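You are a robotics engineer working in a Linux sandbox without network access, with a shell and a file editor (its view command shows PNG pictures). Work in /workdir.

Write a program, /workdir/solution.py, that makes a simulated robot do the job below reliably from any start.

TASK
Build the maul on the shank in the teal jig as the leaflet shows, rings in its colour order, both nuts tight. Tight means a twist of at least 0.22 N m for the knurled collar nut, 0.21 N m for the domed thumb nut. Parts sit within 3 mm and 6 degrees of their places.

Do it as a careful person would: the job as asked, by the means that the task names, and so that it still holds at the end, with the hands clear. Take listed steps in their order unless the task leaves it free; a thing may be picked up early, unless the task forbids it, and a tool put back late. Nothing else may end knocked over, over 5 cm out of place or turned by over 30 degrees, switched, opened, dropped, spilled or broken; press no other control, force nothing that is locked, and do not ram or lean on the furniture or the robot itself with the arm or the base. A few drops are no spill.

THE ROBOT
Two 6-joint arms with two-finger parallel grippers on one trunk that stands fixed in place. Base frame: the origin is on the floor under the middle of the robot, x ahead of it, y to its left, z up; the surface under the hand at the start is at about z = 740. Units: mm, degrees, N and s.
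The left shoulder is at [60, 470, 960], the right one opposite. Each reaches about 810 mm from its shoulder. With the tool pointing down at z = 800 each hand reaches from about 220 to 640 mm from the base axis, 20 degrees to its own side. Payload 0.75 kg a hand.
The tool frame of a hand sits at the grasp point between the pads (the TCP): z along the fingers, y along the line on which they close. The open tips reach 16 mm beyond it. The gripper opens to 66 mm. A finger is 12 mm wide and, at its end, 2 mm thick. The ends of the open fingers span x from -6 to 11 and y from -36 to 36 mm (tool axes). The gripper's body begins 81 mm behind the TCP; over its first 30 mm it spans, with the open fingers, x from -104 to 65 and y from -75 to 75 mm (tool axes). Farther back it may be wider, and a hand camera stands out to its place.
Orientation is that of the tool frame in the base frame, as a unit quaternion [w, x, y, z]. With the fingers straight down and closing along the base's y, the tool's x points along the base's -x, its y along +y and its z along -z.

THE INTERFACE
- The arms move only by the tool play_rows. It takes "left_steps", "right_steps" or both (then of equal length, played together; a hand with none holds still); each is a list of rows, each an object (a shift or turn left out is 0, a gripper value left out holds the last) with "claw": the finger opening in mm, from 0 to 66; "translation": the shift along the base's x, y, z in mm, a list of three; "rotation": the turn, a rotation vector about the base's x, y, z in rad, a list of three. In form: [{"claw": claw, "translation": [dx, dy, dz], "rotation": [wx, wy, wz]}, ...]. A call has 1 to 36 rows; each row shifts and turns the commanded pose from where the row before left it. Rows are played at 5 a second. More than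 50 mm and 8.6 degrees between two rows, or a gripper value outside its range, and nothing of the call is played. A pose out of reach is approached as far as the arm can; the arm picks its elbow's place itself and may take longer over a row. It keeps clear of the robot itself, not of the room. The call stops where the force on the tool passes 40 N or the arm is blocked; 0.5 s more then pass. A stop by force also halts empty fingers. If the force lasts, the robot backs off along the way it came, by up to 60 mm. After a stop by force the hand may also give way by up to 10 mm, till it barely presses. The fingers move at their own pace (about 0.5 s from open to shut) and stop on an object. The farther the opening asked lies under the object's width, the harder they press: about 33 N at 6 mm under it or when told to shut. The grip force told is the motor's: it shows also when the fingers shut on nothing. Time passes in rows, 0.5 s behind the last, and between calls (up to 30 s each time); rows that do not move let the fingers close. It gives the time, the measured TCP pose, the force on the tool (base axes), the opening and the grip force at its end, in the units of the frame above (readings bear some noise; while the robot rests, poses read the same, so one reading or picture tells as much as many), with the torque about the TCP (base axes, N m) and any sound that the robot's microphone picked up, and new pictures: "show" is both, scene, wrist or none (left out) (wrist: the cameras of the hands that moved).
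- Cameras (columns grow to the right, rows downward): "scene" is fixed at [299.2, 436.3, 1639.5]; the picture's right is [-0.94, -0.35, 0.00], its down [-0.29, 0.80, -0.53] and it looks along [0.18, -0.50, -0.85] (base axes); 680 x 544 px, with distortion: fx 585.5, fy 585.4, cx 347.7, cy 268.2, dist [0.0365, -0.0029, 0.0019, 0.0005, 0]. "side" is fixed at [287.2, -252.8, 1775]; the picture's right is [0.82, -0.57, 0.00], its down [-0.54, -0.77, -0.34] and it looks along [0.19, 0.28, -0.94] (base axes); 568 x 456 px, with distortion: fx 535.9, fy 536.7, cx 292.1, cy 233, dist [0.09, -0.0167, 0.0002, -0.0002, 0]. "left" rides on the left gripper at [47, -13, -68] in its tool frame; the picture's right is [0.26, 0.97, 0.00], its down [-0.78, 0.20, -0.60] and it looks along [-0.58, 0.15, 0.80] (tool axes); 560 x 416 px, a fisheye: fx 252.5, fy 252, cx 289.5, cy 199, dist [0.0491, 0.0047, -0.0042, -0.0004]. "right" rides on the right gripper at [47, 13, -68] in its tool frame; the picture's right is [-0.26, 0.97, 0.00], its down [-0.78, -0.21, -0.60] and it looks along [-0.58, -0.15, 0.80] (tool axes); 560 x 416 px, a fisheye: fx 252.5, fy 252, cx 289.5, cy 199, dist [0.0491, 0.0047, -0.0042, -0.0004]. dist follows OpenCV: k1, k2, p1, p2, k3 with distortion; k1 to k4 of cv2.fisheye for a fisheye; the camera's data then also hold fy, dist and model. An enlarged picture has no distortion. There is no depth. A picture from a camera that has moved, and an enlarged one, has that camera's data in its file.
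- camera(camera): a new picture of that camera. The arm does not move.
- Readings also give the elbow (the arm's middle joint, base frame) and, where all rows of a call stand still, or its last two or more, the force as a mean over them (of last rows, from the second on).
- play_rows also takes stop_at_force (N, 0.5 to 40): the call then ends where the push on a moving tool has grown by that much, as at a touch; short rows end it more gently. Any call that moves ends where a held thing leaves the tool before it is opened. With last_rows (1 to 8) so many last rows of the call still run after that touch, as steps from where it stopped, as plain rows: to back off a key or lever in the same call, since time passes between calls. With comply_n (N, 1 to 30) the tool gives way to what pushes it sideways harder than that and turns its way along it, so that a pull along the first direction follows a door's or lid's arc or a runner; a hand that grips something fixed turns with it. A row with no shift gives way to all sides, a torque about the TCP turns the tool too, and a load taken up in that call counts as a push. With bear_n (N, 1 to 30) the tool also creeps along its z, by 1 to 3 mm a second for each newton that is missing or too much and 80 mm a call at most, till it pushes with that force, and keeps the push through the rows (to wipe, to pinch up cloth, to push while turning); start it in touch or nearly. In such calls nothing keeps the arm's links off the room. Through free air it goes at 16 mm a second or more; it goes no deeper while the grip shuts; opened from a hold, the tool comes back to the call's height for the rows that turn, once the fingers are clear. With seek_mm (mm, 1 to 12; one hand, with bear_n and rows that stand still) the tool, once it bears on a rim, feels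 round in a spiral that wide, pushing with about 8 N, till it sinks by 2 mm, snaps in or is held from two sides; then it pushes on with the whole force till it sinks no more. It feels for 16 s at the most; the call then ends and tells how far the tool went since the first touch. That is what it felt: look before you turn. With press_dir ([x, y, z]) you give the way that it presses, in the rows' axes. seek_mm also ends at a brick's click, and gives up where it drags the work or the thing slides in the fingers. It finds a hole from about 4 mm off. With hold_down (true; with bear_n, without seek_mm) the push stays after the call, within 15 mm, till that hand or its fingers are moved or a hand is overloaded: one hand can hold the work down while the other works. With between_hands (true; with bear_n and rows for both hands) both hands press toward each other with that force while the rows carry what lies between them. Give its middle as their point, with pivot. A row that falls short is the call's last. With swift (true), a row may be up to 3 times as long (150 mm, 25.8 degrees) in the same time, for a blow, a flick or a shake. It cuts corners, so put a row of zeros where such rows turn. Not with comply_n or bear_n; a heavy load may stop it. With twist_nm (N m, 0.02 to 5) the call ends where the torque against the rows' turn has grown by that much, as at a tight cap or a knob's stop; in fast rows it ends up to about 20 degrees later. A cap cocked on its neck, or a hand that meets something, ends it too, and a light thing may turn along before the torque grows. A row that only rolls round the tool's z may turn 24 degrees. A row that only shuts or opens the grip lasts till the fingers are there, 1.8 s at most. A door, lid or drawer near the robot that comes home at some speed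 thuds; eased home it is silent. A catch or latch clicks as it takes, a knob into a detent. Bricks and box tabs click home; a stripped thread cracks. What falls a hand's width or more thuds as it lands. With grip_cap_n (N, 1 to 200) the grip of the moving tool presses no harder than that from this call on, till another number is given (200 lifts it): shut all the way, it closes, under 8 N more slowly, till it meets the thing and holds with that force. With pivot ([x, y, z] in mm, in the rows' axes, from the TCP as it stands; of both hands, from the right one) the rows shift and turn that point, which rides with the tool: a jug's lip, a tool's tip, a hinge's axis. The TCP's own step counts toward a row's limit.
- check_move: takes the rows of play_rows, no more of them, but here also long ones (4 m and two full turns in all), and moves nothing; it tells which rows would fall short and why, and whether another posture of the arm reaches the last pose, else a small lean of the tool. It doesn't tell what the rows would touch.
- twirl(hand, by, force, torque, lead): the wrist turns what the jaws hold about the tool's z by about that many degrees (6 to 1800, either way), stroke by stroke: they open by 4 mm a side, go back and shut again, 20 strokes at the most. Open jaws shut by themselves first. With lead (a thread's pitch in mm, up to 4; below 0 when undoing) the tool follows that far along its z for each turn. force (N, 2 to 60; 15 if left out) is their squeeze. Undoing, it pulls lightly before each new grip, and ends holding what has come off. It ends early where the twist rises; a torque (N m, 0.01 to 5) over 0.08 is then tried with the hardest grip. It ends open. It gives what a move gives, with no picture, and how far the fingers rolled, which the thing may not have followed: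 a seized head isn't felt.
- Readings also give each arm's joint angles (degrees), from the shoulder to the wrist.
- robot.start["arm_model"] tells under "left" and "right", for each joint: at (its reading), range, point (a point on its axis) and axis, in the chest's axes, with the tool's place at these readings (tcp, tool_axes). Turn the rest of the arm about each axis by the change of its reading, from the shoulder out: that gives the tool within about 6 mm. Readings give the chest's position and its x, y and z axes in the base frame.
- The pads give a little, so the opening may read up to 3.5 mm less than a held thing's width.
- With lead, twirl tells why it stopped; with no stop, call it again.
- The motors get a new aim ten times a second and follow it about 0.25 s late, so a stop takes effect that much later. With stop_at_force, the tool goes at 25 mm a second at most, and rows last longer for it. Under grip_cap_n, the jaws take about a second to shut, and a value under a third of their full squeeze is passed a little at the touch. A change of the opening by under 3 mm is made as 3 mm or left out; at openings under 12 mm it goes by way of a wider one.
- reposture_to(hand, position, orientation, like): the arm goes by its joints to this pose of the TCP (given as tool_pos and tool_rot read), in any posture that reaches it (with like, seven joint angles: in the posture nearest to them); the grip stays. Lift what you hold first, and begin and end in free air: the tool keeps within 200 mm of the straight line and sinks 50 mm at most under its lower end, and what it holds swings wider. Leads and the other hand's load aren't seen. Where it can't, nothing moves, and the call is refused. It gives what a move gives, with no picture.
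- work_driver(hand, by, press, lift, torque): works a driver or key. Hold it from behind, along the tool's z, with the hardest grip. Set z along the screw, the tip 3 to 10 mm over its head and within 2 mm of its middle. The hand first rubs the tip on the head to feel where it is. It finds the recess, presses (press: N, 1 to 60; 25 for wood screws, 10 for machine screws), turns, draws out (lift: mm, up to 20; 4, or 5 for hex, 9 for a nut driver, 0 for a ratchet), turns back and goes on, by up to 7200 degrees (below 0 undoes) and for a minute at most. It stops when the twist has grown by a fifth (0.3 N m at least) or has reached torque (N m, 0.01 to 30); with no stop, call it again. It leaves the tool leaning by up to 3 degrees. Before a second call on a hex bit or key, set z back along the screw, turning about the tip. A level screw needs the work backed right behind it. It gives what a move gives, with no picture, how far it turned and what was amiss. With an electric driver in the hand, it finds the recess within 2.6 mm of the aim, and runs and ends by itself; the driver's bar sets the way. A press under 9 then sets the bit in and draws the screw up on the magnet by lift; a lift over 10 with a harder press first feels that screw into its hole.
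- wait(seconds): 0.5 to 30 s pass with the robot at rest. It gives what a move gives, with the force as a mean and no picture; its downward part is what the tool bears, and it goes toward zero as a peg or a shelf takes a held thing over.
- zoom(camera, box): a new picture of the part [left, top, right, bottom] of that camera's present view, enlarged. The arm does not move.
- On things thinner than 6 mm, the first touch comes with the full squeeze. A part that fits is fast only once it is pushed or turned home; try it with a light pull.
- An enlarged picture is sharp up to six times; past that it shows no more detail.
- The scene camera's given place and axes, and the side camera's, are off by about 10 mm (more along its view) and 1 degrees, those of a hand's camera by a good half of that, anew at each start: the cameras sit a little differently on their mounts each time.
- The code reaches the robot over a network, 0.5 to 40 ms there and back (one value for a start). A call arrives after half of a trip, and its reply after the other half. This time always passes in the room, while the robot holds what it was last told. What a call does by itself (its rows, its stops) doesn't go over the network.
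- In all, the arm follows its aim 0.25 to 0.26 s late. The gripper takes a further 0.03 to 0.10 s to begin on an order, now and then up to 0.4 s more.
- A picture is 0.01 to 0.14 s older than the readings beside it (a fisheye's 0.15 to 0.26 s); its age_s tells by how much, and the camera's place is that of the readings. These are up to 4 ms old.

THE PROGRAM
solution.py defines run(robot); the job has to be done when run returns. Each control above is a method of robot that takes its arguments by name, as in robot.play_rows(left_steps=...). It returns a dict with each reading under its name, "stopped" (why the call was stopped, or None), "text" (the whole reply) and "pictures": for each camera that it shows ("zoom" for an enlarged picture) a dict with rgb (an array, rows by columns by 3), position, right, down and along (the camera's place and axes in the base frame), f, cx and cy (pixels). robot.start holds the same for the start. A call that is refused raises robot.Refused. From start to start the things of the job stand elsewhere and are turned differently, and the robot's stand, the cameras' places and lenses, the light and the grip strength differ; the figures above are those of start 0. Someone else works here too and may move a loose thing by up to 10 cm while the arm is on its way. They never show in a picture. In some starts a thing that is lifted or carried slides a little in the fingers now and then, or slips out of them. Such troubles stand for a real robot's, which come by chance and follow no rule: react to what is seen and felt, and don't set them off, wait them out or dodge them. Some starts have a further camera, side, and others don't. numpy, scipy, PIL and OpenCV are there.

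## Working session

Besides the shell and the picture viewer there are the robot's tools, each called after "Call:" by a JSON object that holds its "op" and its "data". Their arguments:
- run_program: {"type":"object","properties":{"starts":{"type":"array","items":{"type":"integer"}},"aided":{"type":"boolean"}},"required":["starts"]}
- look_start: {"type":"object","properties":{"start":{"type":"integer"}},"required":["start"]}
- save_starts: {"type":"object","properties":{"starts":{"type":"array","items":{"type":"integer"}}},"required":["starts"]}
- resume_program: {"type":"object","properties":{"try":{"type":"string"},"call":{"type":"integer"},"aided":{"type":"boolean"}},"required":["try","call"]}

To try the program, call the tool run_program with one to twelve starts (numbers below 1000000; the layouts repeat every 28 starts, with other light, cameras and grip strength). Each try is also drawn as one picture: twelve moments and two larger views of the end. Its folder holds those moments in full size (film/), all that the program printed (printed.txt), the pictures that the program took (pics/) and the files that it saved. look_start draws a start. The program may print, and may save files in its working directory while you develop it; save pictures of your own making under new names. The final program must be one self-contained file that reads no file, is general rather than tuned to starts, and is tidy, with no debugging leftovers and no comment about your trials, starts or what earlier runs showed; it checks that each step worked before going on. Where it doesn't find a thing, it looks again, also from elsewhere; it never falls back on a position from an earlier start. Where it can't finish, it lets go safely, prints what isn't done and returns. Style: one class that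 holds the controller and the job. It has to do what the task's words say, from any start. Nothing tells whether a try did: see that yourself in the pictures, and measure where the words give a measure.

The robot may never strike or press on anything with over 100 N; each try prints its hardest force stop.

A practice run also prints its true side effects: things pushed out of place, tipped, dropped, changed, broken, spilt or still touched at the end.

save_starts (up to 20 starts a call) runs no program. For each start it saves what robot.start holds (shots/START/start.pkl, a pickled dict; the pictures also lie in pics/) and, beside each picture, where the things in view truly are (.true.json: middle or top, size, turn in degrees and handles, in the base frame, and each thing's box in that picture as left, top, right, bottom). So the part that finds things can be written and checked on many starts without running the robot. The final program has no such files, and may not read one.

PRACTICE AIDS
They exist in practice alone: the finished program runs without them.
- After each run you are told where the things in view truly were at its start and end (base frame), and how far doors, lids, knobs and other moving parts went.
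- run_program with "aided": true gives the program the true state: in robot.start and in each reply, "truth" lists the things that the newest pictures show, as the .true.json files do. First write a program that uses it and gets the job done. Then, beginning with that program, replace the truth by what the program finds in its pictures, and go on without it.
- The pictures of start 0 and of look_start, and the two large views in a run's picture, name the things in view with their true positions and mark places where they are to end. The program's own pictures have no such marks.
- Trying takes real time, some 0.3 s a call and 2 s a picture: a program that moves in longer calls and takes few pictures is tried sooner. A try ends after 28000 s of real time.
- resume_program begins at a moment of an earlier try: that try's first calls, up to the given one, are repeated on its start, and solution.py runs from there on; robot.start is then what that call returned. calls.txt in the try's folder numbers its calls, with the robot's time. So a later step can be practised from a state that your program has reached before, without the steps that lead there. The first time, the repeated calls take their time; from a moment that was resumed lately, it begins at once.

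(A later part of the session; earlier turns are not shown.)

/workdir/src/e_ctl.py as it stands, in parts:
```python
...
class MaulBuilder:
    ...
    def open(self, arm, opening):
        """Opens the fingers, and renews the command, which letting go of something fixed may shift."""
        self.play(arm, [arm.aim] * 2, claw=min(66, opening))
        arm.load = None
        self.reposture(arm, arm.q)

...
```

Call:
{"op": "run_program", "data": {"starts": [7,8,9,10,11,12], "aided": true}}

```text
start 7: the program ran to its end; ended at 1490 s after 741 calls; force stops 0; side effects: none; picture: runs/019_start7/film.png
truly, at the start (base frame, mm): maul head middle [611.0, -302.0, 776.0], turned 75.0 degrees; steel head washer middle [578.0, -426.0, 757.0], turned 75.0 degrees; black leather ring middle [512.0, 125.0, 751.0], turned 84.0 degrees; red leather ring middle [460.0, 262.0, 751.0], turned 84.0 degrees; brown leather ring middle [585.0, 183.0, 751.0], turned 84.0 degrees; beige leather ring middle [440.0, 68.0, 751.0], turned 84.0 degrees; brown leather ring middle [526.0, 255.0, 751.0], turned 84.0 degrees; beige leather ring middle [578.0, 118.0, 751.0], turned 84.0 degrees; brown leather ring middle [447.0, 132.0, 751.0], turned 84.0 degrees; red leather ring middle [506.0, 61.0, 751.0], turned 84.0 degrees; black leather ring middle [592.0, 248.0, 751.0], turned 84.0 degrees; pommel ring middle [499.0, -334.0, 750.0], turned 75.0 degrees; knurled collar nut middle [517.0, -265.0, 754.0], turned 75.0 degrees; domed thumb nut middle [480.0, -402.0, 756.0], turned 75.0 degrees; blue leather ring middle [453.0, 197.0, 751.0], turned 84.0 degrees; green leather ring middle [519.0, 190.0, 751.0], turned 84.0 degrees
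truly, at the end (base frame, mm): maul head middle [515.0, -80.0, 795.0], turned 96.0 degrees; steel head washer middle [515.0, -80.0, 828.0], turned 109.0 degrees; black leather ring middle [515.0, -80.0, 932.0], turned 54.0 degrees; red leather ring middle [515.0, -80.0, 862.0], turned 51.0 degrees; brown leather ring middle [515.0, -80.0, 892.0], turned 46.0 degrees; beige leather ring middle [515.0, -80.0, 882.0], turned 74.0 degrees; brown leather ring middle [515.0, -80.0, 872.0], turned 49.0 degrees; beige leather ring middle [515.0, -80.0, 902.0], turned 55.0 degrees; brown leather ring middle [515.0, -80.0, 912.0], turned 73.0 degrees; red leather ring middle [515.0, -80.0, 922.0], turned 61.0 degrees; black leather ring middle [515.0, -80.0, 852.0], turned 50.0 degrees; pommel ring middle [515.0, -80.0, 941.0], turned 81.0 degrees; knurled collar nut middle [515.0, -80.0, 839.0], turned 79.0 degrees; domed thumb nut middle [515.0, -80.0, 956.0], turned 90.0 degrees; blue leather ring middle [454.0, 197.0, 751.0], turned 84.0 degrees; green leather ring middle [519.0, 190.0, 751.0], turned 84.0 degrees
DONE

start 8: the program ran to its end; ended at 1484 s after 698 calls; force stops 0; side effects: none; picture: runs/019_start8/film.png
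truly, at the start (base frame, mm): maul head middle [570.0, -294.0, 776.0], turned 79.0 degrees; steel head washer middle [545.0, -420.0, 757.0], turned 79.0 degrees; black leather ring middle [528.0, 138.0, 751.0], turned 111.0 degrees; red leather ring middle [419.0, 235.0, 751.0], turned 111.0 degrees; brown leather ring middle [566.0, 223.0, 751.0], turned 111.0 degrees; beige leather ring middle [490.0, 53.0, 751.0], turned 111.0 degrees; brown leather ring middle [481.0, 259.0, 751.0], turned 111.0 degrees; beige leather ring middle [590.0, 162.0, 751.0], turned 111.0 degrees; brown leather ring middle [467.0, 114.0, 751.0], turned 111.0 degrees; red leather ring middle [552.0, 77.0, 751.0], turned 111.0 degrees; black leather ring middle [542.0, 283.0, 751.0], turned 111.0 degrees; pommel ring middle [460.0, -334.0, 750.0], turned 79.0 degrees; knurled collar nut middle [474.0, -263.0, 754.0], turned 79.0 degrees; domed thumb nut middle [447.0, -403.0, 756.0], turned 79.0 degrees; blue leather ring middle [443.0, 174.0, 751.0], turned 111.0 degrees; maul shank middle [515.0, -80.0, 856.0], turned -90.0 degrees
truly, at the end (base frame, mm): maul head middle [515.0, -80.0, 795.0], turned 97.0 degrees; steel head washer middle [515.0, -80.0, 828.0], turned 109.0 degrees; black leather ring middle [515.0, -80.0, 932.0], turned 85.0 degrees; red leather ring middle [515.0, -80.0, 922.0], turned 81.0 degrees; brown leather ring middle [515.0, -80.0, 892.0], turned 79.0 degrees; beige leather ring middle [515.0, -80.0, 882.0], turned 98.0 degrees; brown leather ring middle [515.0, -80.0, 872.0], turned 81.0 degrees; beige leather ring middle [515.0, -80.0, 902.0], turned 78.0 degrees; brown leather ring middle [515.0, -80.0, 912.0], turned 92.0 degrees; red leather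 ring middle [515.0, -80.0, 862.0], turned 95.0 degrees; black leather ring middle [515.0, -80.0, 852.0], turned 78.0 degrees; pommel ring middle [515.0, -80.0, 941.0], turned 84.0 degrees; knurled collar nut middle [515.0, -80.0, 839.0], turned 77.0 degrees; domed thumb nut middle [515.0, -80.0, 956.0], turned 85.0 degrees; blue leather ring middle [443.0, 174.0, 751.0], turned 111.0 degrees; maul parts board middle [510.0, -344.0, 748.0], turned -101.0 degrees
DONE

start 9: the program ran to its end; ended at 1915 s after 976 calls; force stops 0; side effects: none; picture: runs/019_start9/film.png
truly, at the start (base frame, mm): maul head middle [567.0, -239.0, 776.0], turned 113.0 degrees; steel head washer middle [617.0, -357.0, 757.0], turned 113.0 degrees; black leather ring middle [524.0, 129.0, 751.0], turned 96.0 degrees; red leather ring middle [444.0, 251.0, 751.0], turned 96.0 degrees; brown leather ring middle [582.0, 201.0, 751.0], turned 96.0 degrees; beige leather ring middle [465.0, 57.0, 751.0], turned 96.0 degrees; brown leather ring middle [510.0, 258.0, 751.0], turned 96.0 degrees; beige leather ring middle [589.0, 136.0, 751.0], turned 96.0 degrees; brown leather ring middle [458.0, 122.0, 751.0], turned 96.0 degrees; red leather ring middle [531.0, 64.0, 751.0], turned 96.0 degrees; black leather ring middle [575.0, 265.0, 751.0], turned 96.0 degrees; pommel ring middle [498.0, -333.0, 750.0], turned 113.0 degrees; knurled collar nut middle [470.0, -267.0, 754.0], turned 113.0 degrees; domed thumb nut middle [525.0, -398.0, 756.0], turned 113.0 degrees; blue leather ring middle [451.0, 187.0, 751.0], turned 96.0 degrees; maul shank middle [515.0, -80.0, 856.0], turned -90.0 degrees
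truly, at the end (base frame, mm): maul head middle [515.0, -80.0, 795.0], turned 125.0 degrees; steel head washer middle [515.0, -80.0, 828.0], turned 138.0 degrees; black leather ring middle [515.0, -80.0, 852.0], turned 77.0 degrees; red leather ring middle [515.0, -80.0, 862.0], turned 79.0 degrees; brown leather ring middle [515.0, -80.0, 892.0], turned 59.0 degrees; beige leather ring middle [515.0, -80.0, 882.0], turned 79.0 degrees; brown leather ring middle [515.0, -80.0, 872.0], turned 60.0 degrees; beige leather ring middle [515.0, -80.0, 902.0], turned 62.0 degrees; brown leather ring middle [515.0, -80.0, 912.0], turned 68.0 degrees; red leather ring middle [515.0, -80.0, 922.0], turned 66.0 degrees; black leather ring middle [515.0, -80.0, 932.0], turned 43.0 degrees; pommel ring middle [515.0, -80.0, 941.0], turned 114.0 degrees; knurled collar nut middle [515.0, -80.0, 839.0], turned 113.0 degrees; domed thumb nut middle [515.0, -80.0, 956.0], turned 120.0 degrees; blue leather ring middle [451.0, 187.0, 751.0], turned 96.0 degrees; green leather ring middle [517.0, 194.0, 751.0], turned 96.0 degrees
DONE

start 10: the simulator could not run this start; take another

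start 11: the simulator could not run this start; take another

start 12: the simulator could not run this start; take another
```

```bash
cd /workdir; ls -d runs/019*; df -h . | tail -1; du -sh runs; for d in runs/019_*; do echo $d; ls $d | wc -l; tail -2 $d/trace.txt | cut -c1-200; grep -E "SETBACK|CRASH|ODD|joined|survey" $d/trace.txt | cut -c1-200; done
```

```text
runs/019_start10
runs/019_start11
runs/019_start12
runs/019_start7
runs/019_start8
runs/019_start9
/dev/vda        252G  2.6G   79G   4% /
973M	runs
runs/019_start10
7
159 down miss=[-0.44 -0.17 -0.39]
161 grip width=50.10 ff=33.40
68 survey errors=[-0.03 0.05 0.09 0.78 -0.58 -1.31 -0.01 -0.09 -0.05 0.16 0.01 0.02] shank=[517.73 -84.85 765] res=[0.82 1.29 3.13]
144 survey errors=[0 -0.74 0.84 3.47 0.11 1.67 0.02 -0.08 0.08 -0.18 -0.28 0.01] shank=[505.24 -69.10 765] res=[1.60 5.28 7.40]
144 joined shank=[518.43 -84.27 765] lean=[48 35] things=blu red gre red bro bro bro bla bla bei bei pom was hea thu col
runs/019_start11
6
147 saved s0 time=146.70
147 == head 
69 survey errors=[-0.04 0.49 -0.41 -0.90 1.74 0.96 -0.04 0.01 -0.24 -0.07 -0.25 0.01] shank=[514.91 -77.29 765] res=[0.78 1.50 4.70]
147 survey errors=[-0.02 -0.42 0.57 0.94 0.26 -1.40 0.01 -0.04 0 -0.17 0.04 -0.02] shank=[511.26 -76.99 765] res=[1.53 2.46 18.58]
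147 joined shank=[512.94 -78.92 765] lean=[46 35] things=blu red red gre bro bro bro bla bla bei bei pom was col hea thu thu
runs/019_start12
7
156 down miss=[0.83 -1.03 0.48]
157 grip width=51.40 ff=27.30
66 survey errors=[-0.02 -0.33 0.33 -0.22 0.05 -1.90 0.01 0.01 0.18 -0.09 -0.35 0.03] shank=[515.07 -79.73 765] res=[0.96 1.44 3.82]
140 survey errors=[-0 -0.57 0.72 0.34 -0.69 -4.01 0.02 -0.07 -0 -0.29 0.10 -0.07] shank=[514.48 -78.97 765] res=[1.08 2.36 4.10]
140 joined shank=[515.11 -79.70 765] lean=[47 35] things=blu red gre red bro bro bro bla bla bei bei pom hea was thu
runs/019_start7
126
1468 nut base=[523.49 -79.59 947.35] miss=[0.52 0.14 0.82] w=40.30 ff=0.10 T=[0.05 -0.16 -0.03] truth=[515 -80 956 91 515 -80 856 -92] score=0.61 share=1 tilt=[0.16 0.21]
1472 tight miss=[0.93 0.92 0.93] w=27 ff=33.20 T=[0.15 0.02 0.28] truth=[515 -80 956 90 515 -80 856 -92]
67 survey errors=[-0.05 0.62 -1.04 1.51 0.22 -2.76 -0.01 -0.03 0.12 0.06 -0.52 0.05] shank=[515.57 -86.51 765] res=[1 1.57 2.56]
140 survey errors=[0.01 0.06 0.01 1.73 -2.53 4.40 -0.03 -0.05 -0.07 -0.10 0.01 0.08] shank=[521.40 -73.89 765] res=[1.31 2.72 6.03]
140 joined shank=[525.26 -78.43 765] lean=[48 35] things=blu red bro red gre bro bro bla bla bei bei pom hea thu col was
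595 ODD text=stopped in row 3 (right hand): the torque grew by the amount asked; the commanded pose is now the measured one
1363 ODD text=stopped in row 5 (right hand): the torque grew by the amount asked; the commanded pose is now the measured one
1381 ODD text=stopped in row 5 (right hand): the torque grew by the amount asked; the commanded pose is now the measured one
1399 ODD text=stopped in row 6 (right hand): the torque grew by the amount asked; the commanded pose is now the measured one
1436 ODD text=stopped in row 3 (right hand): the torque grew by the amount asked; the commanded pose is now the measured one
1456 ODD text=stopped in row 8 (right hand): the torque grew by the amount asked; the commanded pose is now the measured one
runs/019_start8
125
1463 nut base=[517.14 -85.10 947.55] miss=[0.09 -0.01 0.01] w=39.90 ff=0 T=[0.05 -0.14 -0.07] truth=[515 -80 956 86 515 -80 856 -92] score=0.57 share=1 tilt=[0.21 0.30]
1466 tight miss=[-0.07 0.38 -0.20] w=26.80 ff=30.10 T=[0.08 0.04 0.36] truth=[514 -80 956 85 515 -80 856 -92]
69 survey errors=[-0.05 -0.19 0.26 3.22 -1.72 -0.76 -0.02 -0.03 0.01 0.04 -0.31 -0.01] shank=[510.86 -89.99 765] res=[1.08 1.72 4.01]
148 survey errors=[0.01 0.17 -0.25 -6.14 0.10 -1.51 0.03 -0.08 0.01 -0.02 -0.22 -0.01] shank=[530.52 -99.16 765] res=[1.91 6.64 8.38]
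148 joined shank=[518.18 -84.02 765] lean=[48 35] things=blu gre bro red bro bro bla bla bei bei pom col hea was thu
630 ODD text=stopped in row 4 (right hand): the torque grew by the amount asked; the commanded pose is now the measured one
1433 ODD text=stopped in row 5 (right hand): the torque grew by the amount asked; the commanded pose is now the measured one
1450 ODD text=stopped in row 3 (right hand): the torque grew by the amount asked; the commanded pose is now the measured one
runs/019_start9
122
1892 nut base=[521.32 -78.33 945.87] miss=[1.15 0.38 0.80] w=40.10 ff=0 T=[0.05 -0.16 0.01] truth=[515 -80 956 120 515 -80 856 -92] score=0.56 share=1 tilt=[0.01 0.44]
1896 tight miss=[-0.02 0.64 0.41] w=26.90 ff=33.40 T=[0.19 -0.03 0.31] truth=[515 -80 956 120 515 -80 856 -92]
67 survey errors=[-0.04 0.04 -0.06 0.91 -0.81 2.34 -0.01 -0.06 0.05 0.01 -0.33 -0.05] shank=[515.97 -82.58 765] res=[0.90 1.57 4.34]
139 survey errors=[-0.01 -0.12 -0.20 1.46 -1.79 -1.18 0.04 -0.03 -0.03 -0.05 0.05 -0.01] shank=[519.61 -75.20 765] res=[1.21 1.95 2.63]
139 joined shank=[521.77 -77.74 765] lean=[47 35] things=blu red gre red bro bro bla bla bro bei bei col pom hea was thu
634 ODD text=stopped in row 8 (right hand): the torque grew by the amount asked; the commanded pose is now the measured one
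1408 ODD text=stopped in row 4 (right hand): the torque grew by the amount asked; the commanded pose is now the measured one
1426 ODD text=stopped in row 4 (right hand): the torque grew by the amount asked; the commanded pose is now the measured one
1445 ODD text=stopped in row 4 (right hand): the torque grew by the amount asked; the commanded pose is now the measured one
1473 ODD text=stopped in row 4 (right hand): the torque grew by the amount asked; the commanded pose is now the measured one
1492 ODD text=stopped in row 4 (right hand): the torque grew by the amount asked; the commanded pose is now the measured one
1511 ODD text=stopped in row 4 (right hand): the torque grew by the amount asked; the commanded pose is now the measured one
1531 ODD text=stopped in row 4 (right hand): the torque grew by the amount asked; the commanded pose is now the measured one
1550 ODD text=stopped in row 5 (right hand): the torque grew by the amount asked; the commanded pose is now the measured one
1568 ODD text=stopped in row 4 (right hand): the torque grew by the amount asked; the commanded pose is now the measured one
1587 ODD text=stopped in row 5 (right hand): the torque grew by the amount asked; the commanded pose is now the measured one
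1627 ODD text=stopped in row 5 (right hand): the torque grew by the amount asked; the commanded pose is now the measured one
1646 ODD text=stopped in row 6 (right hand): the torque grew by the amount asked; the commanded pose is now the measured one
1664 ODD text=stopped in row 3 (right hand): the torque grew by the amount asked; the commanded pose is now the measured one
1683 ODD text=stopped in row 3 (right hand): the torque grew by the amount asked; the commanded pose is now the measured one
1702 ODD text=stopped in row 3 (right hand): the torque grew by the amount asked; the commanded pose is now the measured one
1721 ODD text=stopped in row 3 (right hand): the torque grew by the amount asked; the commanded pose is now the measured one
1740 ODD text=stopped in row 3 (right hand): the torque grew by the amount asked; the commanded pose is now the measured one
1759 ODD text=stopped in row 3 (right hand): the torque grew by the amount asked; the commanded pose is now the measured one
1800 ODD text=stopped in row 3 (right hand): the torque grew by the amount asked; the commanded pose is now the measured one
1819 ODD text=stopped in row 3 (right hand): the torque grew by the amount asked; the commanded pose is now the measured one
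1838 ODD text=stopped in row 3 (right hand): the torque grew by the amount asked; the commanded pose is now the measured one
1857 ODD text=stopped in row 3 (right hand): the torque grew by the amount asked; the commanded pose is now the measured one
1877 ODD text=stopped in row 3 (right hand): the torque grew by the amount asked; the commanded pose is now the measured one
```

View /workdir/runs/019_start7/film.png

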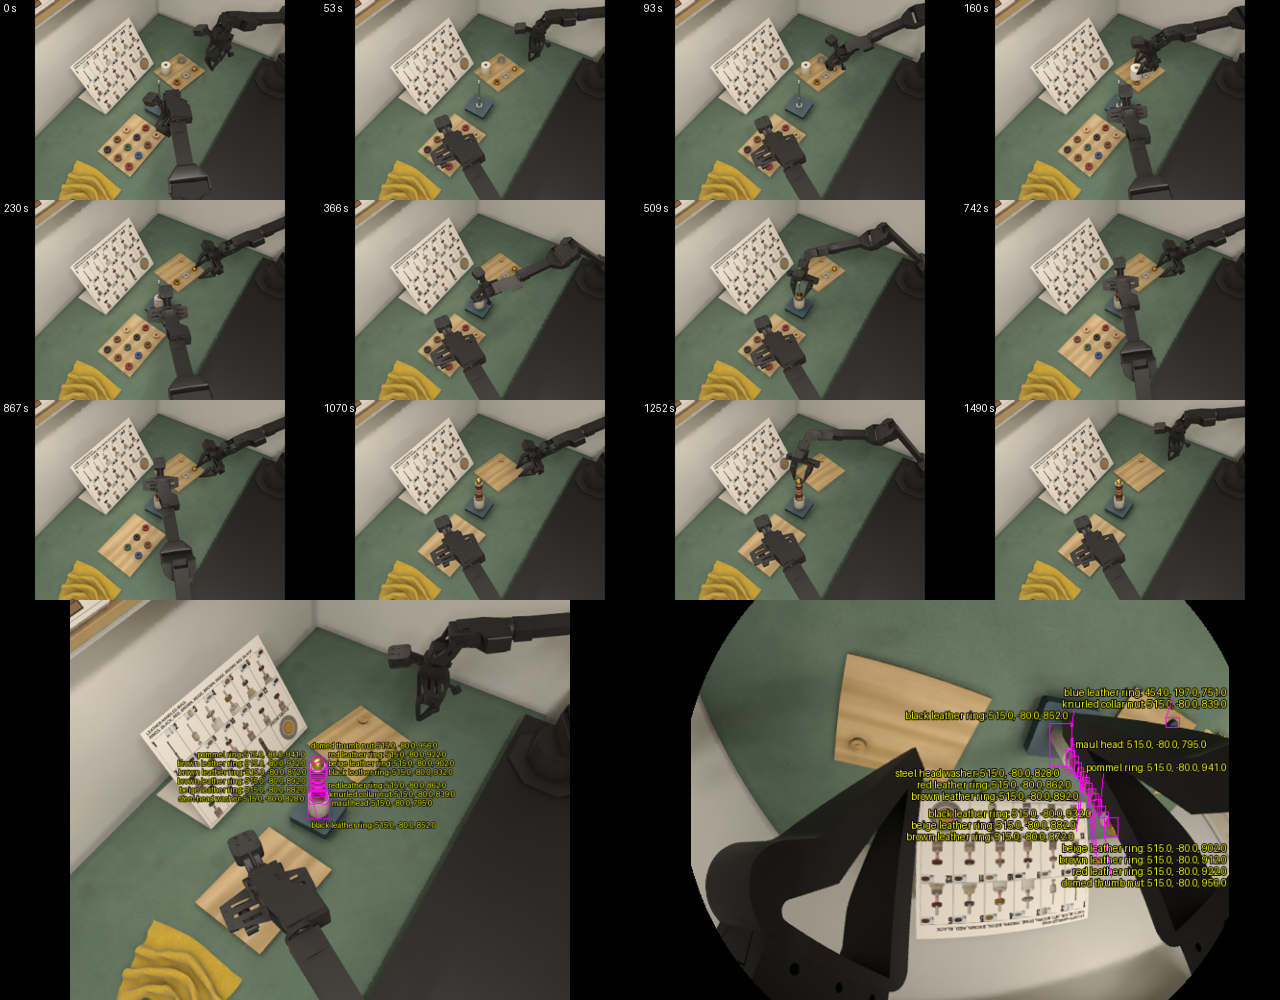

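```bash
cd /workdir && free -m; for s in 7 8 9 10 11 12; do ls -l --time-style=full-iso runs/019_start$s | awk '{print $7,$9}' | grep -E "s0.pkl|s3.pkl|s13.pkl|trace.txt" | cut -c1-8,19- | tr '\n' ' '; echo; done; ls -la runs/019_start10; dmesg 2>/dev/null | tail -5; for s in 7 8; do grep -E " tight " runs/019_start$s/trace.txt | cut -c1-150; done;  grep -E " tight " runs/019_start9/trace.txt | cut -c1-150 | head -14
```

```text
               total        used        free      shared  buff/cache   available
Mem:            3984         328        3710          13         138        3656
Swap:              0           0           0
16:29:04 s0.pkl 16:58:23 s13.pkl 16:50:06 s3.pkl 17:15:33 trace.txt 
16:29:23 s0.pkl 16:59:01 s13.pkl 16:51:02 s3.pkl 17:22:34 trace.txt 
16:29:21 s0.pkl 16:59:19 s13.pkl 16:51:47 s3.pkl 17:29:38 trace.txt 
16:29:19 s0.pkl 16:29:30 trace.txt 
16:29:28 s0.pkl 16:29:28 trace.txt 
16:29:21 s0.pkl 16:29:32 trace.txt 
total 1560
drwxr-xr-x  4 agent agent    4096 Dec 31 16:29 .
drwxr-xr-x 34 agent agent    4096 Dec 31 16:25 ..
drwxr-xr-x  2 agent agent    4096 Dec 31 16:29 .link
drwxr-xr-x  2 agent agent    4096 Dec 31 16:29 pics
-rw-r--r--  1 agent agent       0 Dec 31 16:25 printed.txt
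-rw-r--r--  1 agent agent 1405717 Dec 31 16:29 s0.pkl
-rw-r--r--  1 agent agent   57942 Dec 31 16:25 solution.py
-rw-r--r--  1 agent agent   63528 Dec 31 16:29 t000_pick.jpg
-rw-r--r--  1 agent agent     985 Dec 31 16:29 trace.txt
-rw-r--r--  1 agent agent   33327 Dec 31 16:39 truth.txt
603 tight miss=[0.28 0.16 0.84] w=34.60 ff=24 T=[0.28 0.07 0.43] truth=[515 -80 839 81 515 -80 856 -92]
611 tight miss=[0.22 0.40 0.98] w=34.60 ff=24 T=[0.17 0.09 0.37] truth=[515 -80 839 81 515 -80 856 -92]
1371 tight miss=[-0.97 0.19 0.28] w=26.60 ff=32.70 T=[0.24 0.01 0.13] truth=[515 -80 956 104 515 -80 856 -92]
1389 tight miss=[-0.76 0.16 -0.11] w=26.60 ff=32.60 T=[0.13 0.08 0.09] truth=[515 -80 956 104 515 -80 856 -92]
1408 tight miss=[-0.01 0.17 -0.17] w=27 ff=33.60 T=[0.17 -0.02 0.15] truth=[515 -80 956 98 515 -80 856 -92]
1427 tight miss=[-0.05 0.31 0.26] w=27 ff=32.90 T=[0.10 -0.01 0.19] truth=[515 -80 956 94 515 -80 856 -92]
1445 tight miss=[-0.01 0.25 0.72] w=27 ff=33.20 T=[0.21 -0.05 0.22] truth=[515 -80 956 93 515 -80 856 -92]
1464 tight miss=[-0.87 -0.24 0.13] w=27 ff=32.50 T=[0.22 -0.05 0.28] truth=[515 -80 956 91 515 -80 856 -92]
1472 tight miss=[0.93 0.92 0.93] w=27 ff=33.20 T=[0.15 0.02 0.28] truth=[515 -80 956 90 515 -80 856 -92]
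638 tight miss=[0.17 0.33 1.06] w=34.40 ff=27.30 T=[0.30 0.09 0.43] truth=[515 -80 839 78 515 -80 856 -92]
647 tight miss=[0.59 0.62 1.06] w=34.40 ff=27.40 T=[0.35 -0.07 0.36] truth=[515 -80 839 78 515 -80 856 -92]
1441 tight miss=[0.15 0.57 -0.26] w=27.20 ff=30 T=[0.14 0 0.21] truth=[515 -79 956 95 515 -80 856 -92]
1459 tight miss=[-0.92 -0.42 -0.08] w=27 ff=29.60 T=[0.16 -0.05 0.31] truth=[515 -80 956 86 515 -80 856 -92]
1466 tight miss=[-0.07 0.38 -0.20] w=26.80 ff=30.10 T=[0.08 0.04 0.36] truth=[514 -80 956 85 515 -80 856 -92]
642 tight miss=[-0.38 -0.41 0.30] w=35 ff=25.80 T=[0.18 -0.02 0.32] truth=[515 -80 839 116 515 -80 856 -92]
650 tight miss=[-0.07 -0.31 0.33] w=35 ff=25.80 T=[0.20 -0.03 0.30] truth=[515 -80 839 115 515 -80 856 -92]
1417 tight miss=[0.13 0.78 1.04] w=26.50 ff=32.80 T=[0.19 -0.08 0.23] truth=[515 -79 956 138 515 -80 856 -92]
1435 tight miss=[0.08 0.43 0.48] w=26.50 ff=32.70 T=[0.24 -0.10 0.20] truth=[514 -80 956 137 514 -80 856 -92]
1454 tight miss=[0.08 0.66 -0.37] w=26.50 ff=33.50 T=[0.22 0.01 0.26] truth=[514 -80 956 136 515 -80 856 -92]
1463 tight miss=[-0.73 0.32 0.15] w=26.50 ff=32.80 T=[0.18 0.05 0.16] truth=[514 -80 956 136 515 -80 856 -92]
1482 tight miss=[-0.56 0.13 0.09] w=26.50 ff=32.90 T=[0.24 0.09 0.13] truth=[515 -80 956 135 515 -80 856 -92]
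1501 tight miss=[0.35 0.66 0.26] w=26.50 ff=32.60 T=[0.19 -0.03 0.09] truth=[515 -80 956 134 515 -80 856 -92]
1520 tight miss=[-0.37 0.64 -0.13] w=26.50 ff=33.50 T=[0.07 -0.19 0] truth=[515 -79 956 134 515 -80 856 -92]
1540 tight miss=[-0.03 0.45 0.13] w=26.90 ff=33.10 T=[0.07 -0.15 0.06] truth=[515 -80 956 133 515 -80 856 -92]
1558 tight miss=[-0.20 0.26 -0.46] w=26.90 ff=32.70 T=[0.13 -0.04 0.07] truth=[515 -80 956 133 515 -80 856 -92]
1577 tight miss=[-0.07 0.14 0.41] w=26.90 ff=33 T=[0.16 -0.07 0.09] truth=[516 -79 956 132 515 -80 856 -92]
1596 tight miss=[-0.30 -0 -0.41] w=26.90 ff=33 T=[0.19 -0.10 0.08] truth=[515 -80 956 131 515 -80 856 -92]
1636 tight miss=[-0.34 -0.10 -0.78] w=26.90 ff=32.80 T=[0.20 -0.04 0.10] truth=[515 -80 956 130 515 -80 856 -92]
```

```bash
cd /workdir && sed -n '/== thumb/,$p' runs/019_start9/trace.txt | cut -c1-190 | head -24; grep -E " (nut|turn) " runs/019_start9/trace.txt | awk '$1>1365 && $1<1430' | cut -c1-170
```

```text
1037 == thumb nut 
1042 pick off=[-0.31 -0.14 0.73] colour=0.96 other=6.09 score=0.65 share=1 tilt=[0.11 -0.02] #91
1047 down miss=[0.04 -0.77 0.44]
1048 grip width=26.50 ff=33.20
1057 held off=[-0.33 -0.29 -0.87] score=0.57 share=0.82 tilt=[0.22 0.94] #92
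1057 shank off=[0.06 0.23 -0.29] score=0.45 share=0.80 tilt=[0.02 0.01] #93
1057 held off=[0.48 1.08 -0.57] score=0.72 share=0.60 tilt=[-0.78 0.72] #94
1057 shank off=[0.62 0.19 -0.49] score=0.49 share=1 tilt=[0.05 0.03] #95
1057 tip tip=[521.19 -78.09 958.04]
1060 over miss=[-1.24 0.30 -2.95]
1064 over miss=[-0.55 -0.35 0.57]
1066 on miss=[1.30 0.49 8.27] force=[-0.80 -1 8.30]
1068 in height=952 miss=[1.25 0.42 2.38] force=[-4.60 -3.80 0.30]
1086 seat off=[0.30 1.58 -1.13] colour=0.68 absent=0.04 score=0.64 share=1 tilt=[-0.13 -0.11] #96
1086 seat off=[-1.03 -0.94 1.18] colour=1.25 absent=0.07 score=0.69 share=1 tilt=[0.02 -0.01] #97
1086 saved n13 time=1086.30
1102 nut base=[522.18 -78.53 954.51] miss=[0.88 -0.87 -0.06] w=40.50 ff=0.10 T=[0.01 -0.14 -0.10] truth=[515 -80 965 85 515 -80 856 -91] score=0.61 share=1 tilt=[-0.07 0.31]
1110 turn swing=-60 miss=[-0.03 -0.03 -1.51] w=26.50 ff=26.10 T=[0.10 -0.16 0.14] truth=[517 -82 964 -34 516 -81 856 -91]
1118 nut base=[522.09 -78.48 953.92] miss=[1.42 -1.04 -1.01] w=40.50 ff=0.10 T=[0.05 -0.18 -0.11] truth=[515 -80 964 -34 515 -80 856 -91] score=0.63 share=1 tilt=[0.01 0.43]
1124 turn swing=-60 miss=[-0.44 0.84 -0.83] w=26.50 ff=25.80 T=[0.10 -0.05 0.18] truth=[517 -81 964 -154 516 -80 856 -92]
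1131 nut base=[521.70 -78.77 953.39] miss=[0.55 -1.03 -0.95] w=40.50 ff=0.10 T=[-0.11 0.06 0.09] truth=[515 -80 964 -153 515 -80 856 -91] score=0.62 share=1 tilt=[-0.04 0.10]
1139 turn swing=-60 miss=[-0.51 0.92 -0.58] w=26.50 ff=25.90 T=[0.06 -0.07 0.11] truth=[516 -81 963 87 516 -80 856 -92]
1146 nut base=[521.66 -78.52 952.97] miss=[0.71 -0.56 -0.65] w=40.50 ff=0.10 T=[0.02 -0.17 -0.10] truth=[515 -80 963 87 515 -80 856 -92] score=0.66 share=1 tilt=[0.26 0.24]
1154 turn swing=-60 miss=[-0.16 0.89 -0.28] w=26.50 ff=25.80 T=[0.10 -0.19 0.14] truth=[517 -81 963 -33 516 -80 856 -92]
1368 turn swing=-30 miss=[-0.08 -0.05 0.17] w=26.50 ff=25.80 T=[0.05 -0.14 0.15] truth=[517 -80 957 -3 516 -80 856 -92]
1371 turn swing=-60 miss=[-0.35 0.53 -0.14] w=26.50 ff=26 T=[0.06 -0.17 0.16] truth=[516 -81 957 -33 516 -80 856 -92]
1378 nut base=[521.88 -78.70 946.89] miss=[1.14 -1.29 -0.74] w=40.50 ff=0.10 T=[0.02 -0.18 -0.10] truth=[515 -80 957 -33 515 -80 856 -92] score=0.51 share=1 tilt=[0.32 -0
1383 turn swing=30 miss=[-0.15 -0.23 -0.35] w=26.50 ff=25.90 T=[0.02 0.13 0.12] truth=[515 -80 956 -63 515 -80 856 -92]
1386 turn swing=0 miss=[-0.58 -0.21 -0.28] w=26.50 ff=25.60 T=[-0.18 0.15 0.07] truth=[516 -80 956 -93 515 -80 856 -92]
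1389 turn swing=-30 miss=[-0.46 0.53 -0.16] w=26.50 ff=26 T=[0.01 0.04 0.06] truth=[516 -80 956 -123 516 -80 856 -92]
1391 turn swing=-60 miss=[-0.54 1.05 -0.61] w=26.50 ff=25.90 T=[0.14 -0.23 0.17] truth=[516 -81 956 -153 516 -80 856 -92]
1399 nut base=[521.81 -78.62 945.90] miss=[0.81 -0.87 -1.18] w=40.50 ff=0.10 T=[0.04 -0.14 -0.07] truth=[515 -80 956 -153 515 -80 856 -92] score=0.56 share=1 tilt=[0.19 0
1404 turn swing=30 miss=[-0.14 -0.93 -0.25] w=26.50 ff=26 T=[-0.06 0.05 0.15] truth=[516 -80 956 179 515 -80 856 -92]
1407 turn swing=0 miss=[-0.67 0.28 -0.08] w=26.50 ff=24.70 T=[-0.11 0.10 0.12] truth=[516 -79 956 149 515 -80 856 -92]
1408 turn swing=-30 miss=[-0.34 0.91 0.23] w=26.50 ff=25.80 T=[-0.18 0.10 -0.08] truth=[516 -79 956 141 516 -79 856 -90]
1413 nut base=[521.50 -78.36 945.82] miss=[0.22 0.26 1.28] w=40.50 ff=0.10 T=[0.06 -0.21 -0.01] truth=[515 -80 956 141 515 -80 856 -90] score=0.59 share=1 tilt=[0.48 0.25
1422 nut base=[521.68 -78.33 945.95] miss=[0.38 -0.55 -0.54] w=40.50 ff=0.10 T=[0 -0.17 -0.09] truth=[515 -80 956 138 515 -80 856 -92] score=0.53 share=1 tilt=[0.25 -0.91
1426 turn swing=30 miss=[-0.49 -2.08 -0.40] w=26.50 ff=24.50 T=[0.02 -0.22 -0.13] truth=[514 -80 956 140 515 -80 856 -90]
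```

```bash
cd /workdir && grep "stroke n=0" runs/015*/trace.txt | cut -c1-110; for s in 7 8 9; do echo S$s; grep -E " seat " runs/019_start$s/trace.txt | sed -E 's/.*colour=([^ ]*) absent=([^ ]*) score=([^ ]*).*/\3(\2)c\1/' | tr '\n' ' '; echo;  grep -E " pick " runs/019_start$s/trace.txt | sed -E 's/.*off=(.*) colour=([^ ]*) other=([^ ]*) score=([^ ]*).*/\1 \4 c\2,\3;/' | tr '\n' ' '; echo; grep -E " on " runs/019_start$s/trace.txt | sed -E 's/.*miss=(.*) force.*/\1/' | tr '\n' ' '; echo; grep -c " over " runs/019_start$s/trace.txt; for k in held shank; do grep -E " $k " runs/019_start$s/trace.txt | sed -E 's/.*score=([^ ]*).*/\1/' | sort -n | head -4 | tr '\n' ' '; done; echo; done
```

```text
runs/015_start3/trace.txt:254 stroke n=0 swing=60 miss=[-1.65 0.82 2.66] w=34.50 ff=20.80 F=[-7.80 -10.20 1.70
runs/015_start4/trace.txt:252 stroke n=0 swing=60 miss=[-0.74 -0.77 1.28] w=34.50 ff=21.70 F=[-5.90 -7.30 2.80
runs/015_start5/trace.txt:251 stroke n=0 swing=60 miss=[-0.86 -1.01 1.06] w=34.80 ff=33.10 F=[-8.00 -8.90 2.70
runs/015_start6/trace.txt:255 stroke n=0 swing=60 miss=[-2.55 1.06 3.14] w=35.10 ff=32.70 F=[-6.00 -9.10 1.90]
S7
0.68(0.23)c0.65 0.68(0.13)c0.55 0.56(0.18)c0.33 0.54(0.15)c1.32 0.68(0.09)c0.91 0.69(0.15)c0.09 0.58(0.58)c1.45 0.54(0.11)c0.73 0.61(0.61)c1.01 0.62(0.22)c1.13 0.54(0.54)c1.52 0.54(0.08)c0.94 0.59(0.58)c0.98 0.57(0.15)c0.65 0.56(0.55)c1.36 0.58(0.10)c0.88 0.60(0.13)c2.28 0.60(0.13)c0.69 0.56(0.09)c0.82 0.59(0.14)c1.25 0.55(0.07)c1.05 0.57(0.10)c1.42 0.53(0.20)c0.60 0.55(0.26)c1.09 0.55(0.20)c0.82 0.56(0.20)c0.74 0.68(0.07)c1.01 0.73(0.04)c1.48 
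[-0.72 0.78 1.56] 0.72 c0.42,1.65; [-0.17 1.05 1.52] 0.73 c0.54,3.21; [-1.25 -0.27 0.32] 0.70 c0.39,5.74; [-1.08 0.92 -0.33] 0.71 c1.38,5.18; [-0.41 0.54 -0.15] 0.76 c1.72,4.06; [-0.91 0.81 -0.33] 0.73 c1.98,3.06; [-1 0.57 0.20] 0.61 c1.62,3.19; [-1.35 0.77 -0.10] 0.73 c1.87,3.19; [-1.71 1.53 0.30] 0.66 c1.55,3.31; [-0.64 0.36 -0.10] 0.71 c1.64,2.92; [-1.50 1.07 -0.10] 0.78 c1.25,3.47; [-1.26 0.85 -0.17] 0.73 c0.70,4.70; [-0.81 0.10 0.66] 0.72 c0.74,3.94; [-0.42 -0.48 1.75] 0.63 c0.91,6.26; 
[-0.29 -0.27 -1.22] [-1.51 -0.17 -1.47] [-0.31 0.31 -3.12] [2.31 -0.51 14.72] [-0.77 1.06 -1.08] [-0.20 0.05 2.31] [0.61 -0.78 2.45] [0 -0.56 2.28] [-0.13 0.28 -1.66] [0.67 -0.50 -0.96] [-1.14 0.22 -3.05] [0.49 -0.43 -1.15] [-0.47 -0.13 -3.14] [0.75 0.26 0.14] [3.17 1.79 9.62] 
20
0.46 0.52 0.52 0.58 0.28 0.39 0.44 0.44 
S8
0.68(0.12)c0.20 0.69(0.18)c0.71 0.50(0.15)c0.63 0.50(0.14)c0.91 0.67(0.07)c0.39 0.69(0.18)c0.15 0.56(0.07)c0.84 0.51(0.51)c0.67 0.63(0.18)c0.59 0.60(0.17)c1.21 0.56(0.06)c1.53 0.57(0.54)c0.83 0.59(0.17)c1.40 0.61(0.20)c1.07 0.57(0.13)c1.38 0.62(0.15)c0.79 0.60(0.10)c0.79 0.60(0.24)c0.66 0.57(0.15)c0.92 0.58(0.05)c0.98 0.58(0.11)c1.46 0.59(0.11)c1.50 0.53(0.21)c0.29 0.52(0.18)c0.65 0.55(0.21)c0.61 0.57(0.16)c0.28 0.68(0.08)c1.09 0.71(0.05)c2.01 
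[-0.25 -0.86 -0.34] 0.77 c0.38,1.72; [-1.30 0.11 -1.38] 0.74 c0.80,3.07; [-2.01 3.88 -0.39] 0.72 c0.31,5.82; [0.14 -0.07 0.26] 0.71 c1.86,5.66; [-1.28 -0.39 0.31] 0.78 c1.30,4.36; [0.16 -0.07 0.20] 0.73 c2.35,3.09; [-1.47 0.36 0.06] 0.60 c1.42,3.57; [-0.36 -0.31 0.44] 0.73 c2.40,3.47; [-0.79 0.25 0.80] 0.61 c1.94,2.97; [-1.02 0.32 -0.07] 0.72 c1.54,3.24; [-0.37 0.16 -0.19] 0.75 c1.89,4.41; [-0.52 -0.68 0.23] 0.73 c1.49,5.36; [-0.47 -0.52 -0.41] 0.72 c0.50,3.65; [-1.67 -0.46 0.51] 0.55 c0.74,6.25; 
[-0.15 0.72 -0.94] [-1.23 0.47 -1.51] [-0.99 -0.51 -1.13] [-0.01 -0.28 -1.44] [0.57 0.77 3.47] [0.33 0.49 -4.02] [-0.19 -0.18 -2.19] [-0.89 0.90 -0.62] [-0.03 0.29 -1.14] [0.54 0.71 -0.07] [0.16 0.70 0.49] [-0.02 -0.03 1.28] [0.11 0.17 -0.06] [2.94 2.06 9.51] 
22
0.46 0.58 0.60 0.60 0.38 0.39 0.41 0.42 
S9
0.68(0.15)c0.30 0.66(0.13)c0.89 0.52(0.14)c0.19 0.49(0.14)c0.64 0.65(0.07)c0.82 0.70(0.13)c0.50 0.55(0.07)c1.56 0.57(0.22)c1.70 0.59(0.19)c1.54 0.60(0.60)c1.71 0.50(0.07)c1.59 0.51(0.10)c1.46 0.57(0.17)c0.94 0.55(0.13)c1.33 0.54(0.12)c1.57 0.58(0.14)c0.92 0.58(0.12)c1.02 0.58(0.14)c1.04 0.51(0.07)c1.36 0.51(0.14)c1.14 0.55(0.11)c0.53 0.56(0.14)c1.32 0.52(0.17)c0.47 0.55(0.21)c0.39 0.43(0.20)c0.42 0.52(0.19)c0.39 0.64(0.04)c0.68 0.69(0.07)c1.25 
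[-0.19 -0.36 -0.33] 0.75 c0.40,1.92; [0.18 -0.31 -0.56] 0.71 c0.14,3.23; [-0.62 -0.09 -0.43] 0.71 c0.74,6.19; [-0.43 0.57 -0.33] 0.68 c1.91,5.55; [0.13 0.95 -0.10] 0.71 c2.56,5.57; [-0.16 0.57 0.03] 0.68 c2.66,3.54; [-0.39 1.43 -0.81] 0.53 c2.02,2.89; [-0.28 0.35 0.36] 0.68 c2.76,3.89; [-0.93 0.69 0.34] 0.58 c2.31,2.56; [-0.45 0.93 -0.47] 0.68 c2.23,3.66; [-0.72 0.71 0.13] 0.73 c1.59,4.68; [-0.11 0.22 0.41] 0.65 c2.49,6.06; [-0.33 -0.14 -0.35] 0.73 c0.18,3.27; [-0.31 -0.14 0.73] 0.65 c0.96,6.09; 
[-0.65 0.37 -0.71] [-0.69 0.02 -0.17] [-0.40 -0.52 -0.40] [-0.10 0.43 -0.32] [0.19 0.43 -1.36] [0.39 0.51 -1.85] [-0.44 0.31 -2.49] [0.05 0.54 -0.48] [0.24 0.08 1.82] [0.03 0.40 1.79] [0.70 0.72 -0.66] [0.01 0.44 0.78] [0 -0.43 -1.04] [1.30 0.49 8.27] 
18
0.46 0.47 0.54 0.56 0.39 0.39 0.43 0.44 
```

```bash
cd /workdir && cat > dev/moves.py <<'E'
import sys,numpy as np
for d in sys.argv[1:]:
    last={}; ev=[]
    for l in open(d+'/truth.txt'):
        t,things=eval(l)
        for n,c,yaw,tilt in things:
            c=np.array(c)
            if c[2]>790 and n!='maul shank': continue
            L=last.setdefault(n,[])
            if not any(np.linalg.norm((c-o)[:2])<4.5 for o in L):
                L.append(c); ev.append((t,n,c,tilt,len(L)))
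    cnt={'black leather ring':2,'red leather ring':2,'brown leather ring':3,'beige leather ring':2}
    print(d,[(t,n,c.tolist(),tilt) for t,n,c,tilt,k in ev if k>cnt.get(n,1)])
E
python3 dev/moves.py runs/019_start*; grep -E " sh " runs/019_start{8,10,11}/trace.txt | cut -c10-140; grep search runs/019_start8/trace.txt
```

```text
runs/019_start10 []
runs/019_start11 []
runs/019_start12 []
runs/019_start7 []
runs/019_start8 []
runs/019_start9 []
start8/trace.txt:62 sh off=[-0.93 1.08 -0.62] score=0.46 share=1 tilt=[0.12 -0.13]
start8/trace.txt:65 sh off=[-0.88 0.17 0.17] score=0.39 share=0.75 tilt=[0.46 -0.49]
start8/trace.txt:129 sh off=[0.81 0.18 -1.03] score=0.47 share=1 tilt=[0.39 0.04]
start8/trace.txt:134 sh off=[-0.89 -1.05 0.45] score=0.44 share=0.93 tilt=[0.01 0.25]
start8/trace.txt:140 sh off=[-0.78 -0.94 0.63] score=0.51 share=0.97 tilt=[0.61 -0.18]
start8/trace.txt:144 sh off=[-0.37 -0.15 -0.54] score=0.44 share=0.75 tilt=[0.99 0.64]
start10/trace.txt:61 sh off=[2.06 -2.03 1.48] score=0.44 share=1 tilt=[-0.22 0.06]
start10/trace.txt:64 sh off=[-2.26 2.55 -0.27] score=0.40 share=0.75 tilt=[0.29 -0.43]
start10/trace.txt:126 sh off=[-0.52 0.37 -0.49] score=0.52 share=1 tilt=[0.52 0.28]
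start10/trace.txt:130 sh off=[0.01 0.81 0.28] score=0.42 share=0.91 tilt=[0.24 -0.16]
start10/trace.txt:136 sh off=[-0.66 -0.23 -1.77] score=0.47 share=0.91 tilt=[0.73 0.06]
start10/trace.txt:140 sh off=[-1.48 -1.60 0.07] score=0.46 share=0.73 tilt=[1.02 0.97]
start11/trace.txt:61 sh off=[-0.44 0.75 -0.07] score=0.48 share=1 tilt=[0.20 -0.27]
start11/trace.txt:64 sh off=[-0.62 1.72 0.03] score=0.42 share=0.75 tilt=[0.67 -0.96]
start11/trace.txt:127 sh off=[1.10 0.51 -0.21] score=0.48 share=1 tilt=[0.31 0.14]
start11/trace.txt:131 sh off=[-0.40 1.07 0.63] score=0.46 share=0.97 tilt=[-0.02 0.43]
start11/trace.txt:138 sh off=[-0.13 -0.07 0.70] score=0.48 share=0.96 tilt=[0.57 -0.33]
start11/trace.txt:142 sh off=[-0.93 -0.47 -1.26] score=0.37 share=0.74 tilt=[1.06 0.77]
949 search spot=[471.67 110.12 746] things=pom thu blu gre bla #70
957 search spot=[484.26 45.64 746] things=pom thu blu gre bla #71
964 search spot=[519.13 225.77 746] things=pom thu blu red gre bla #72
```

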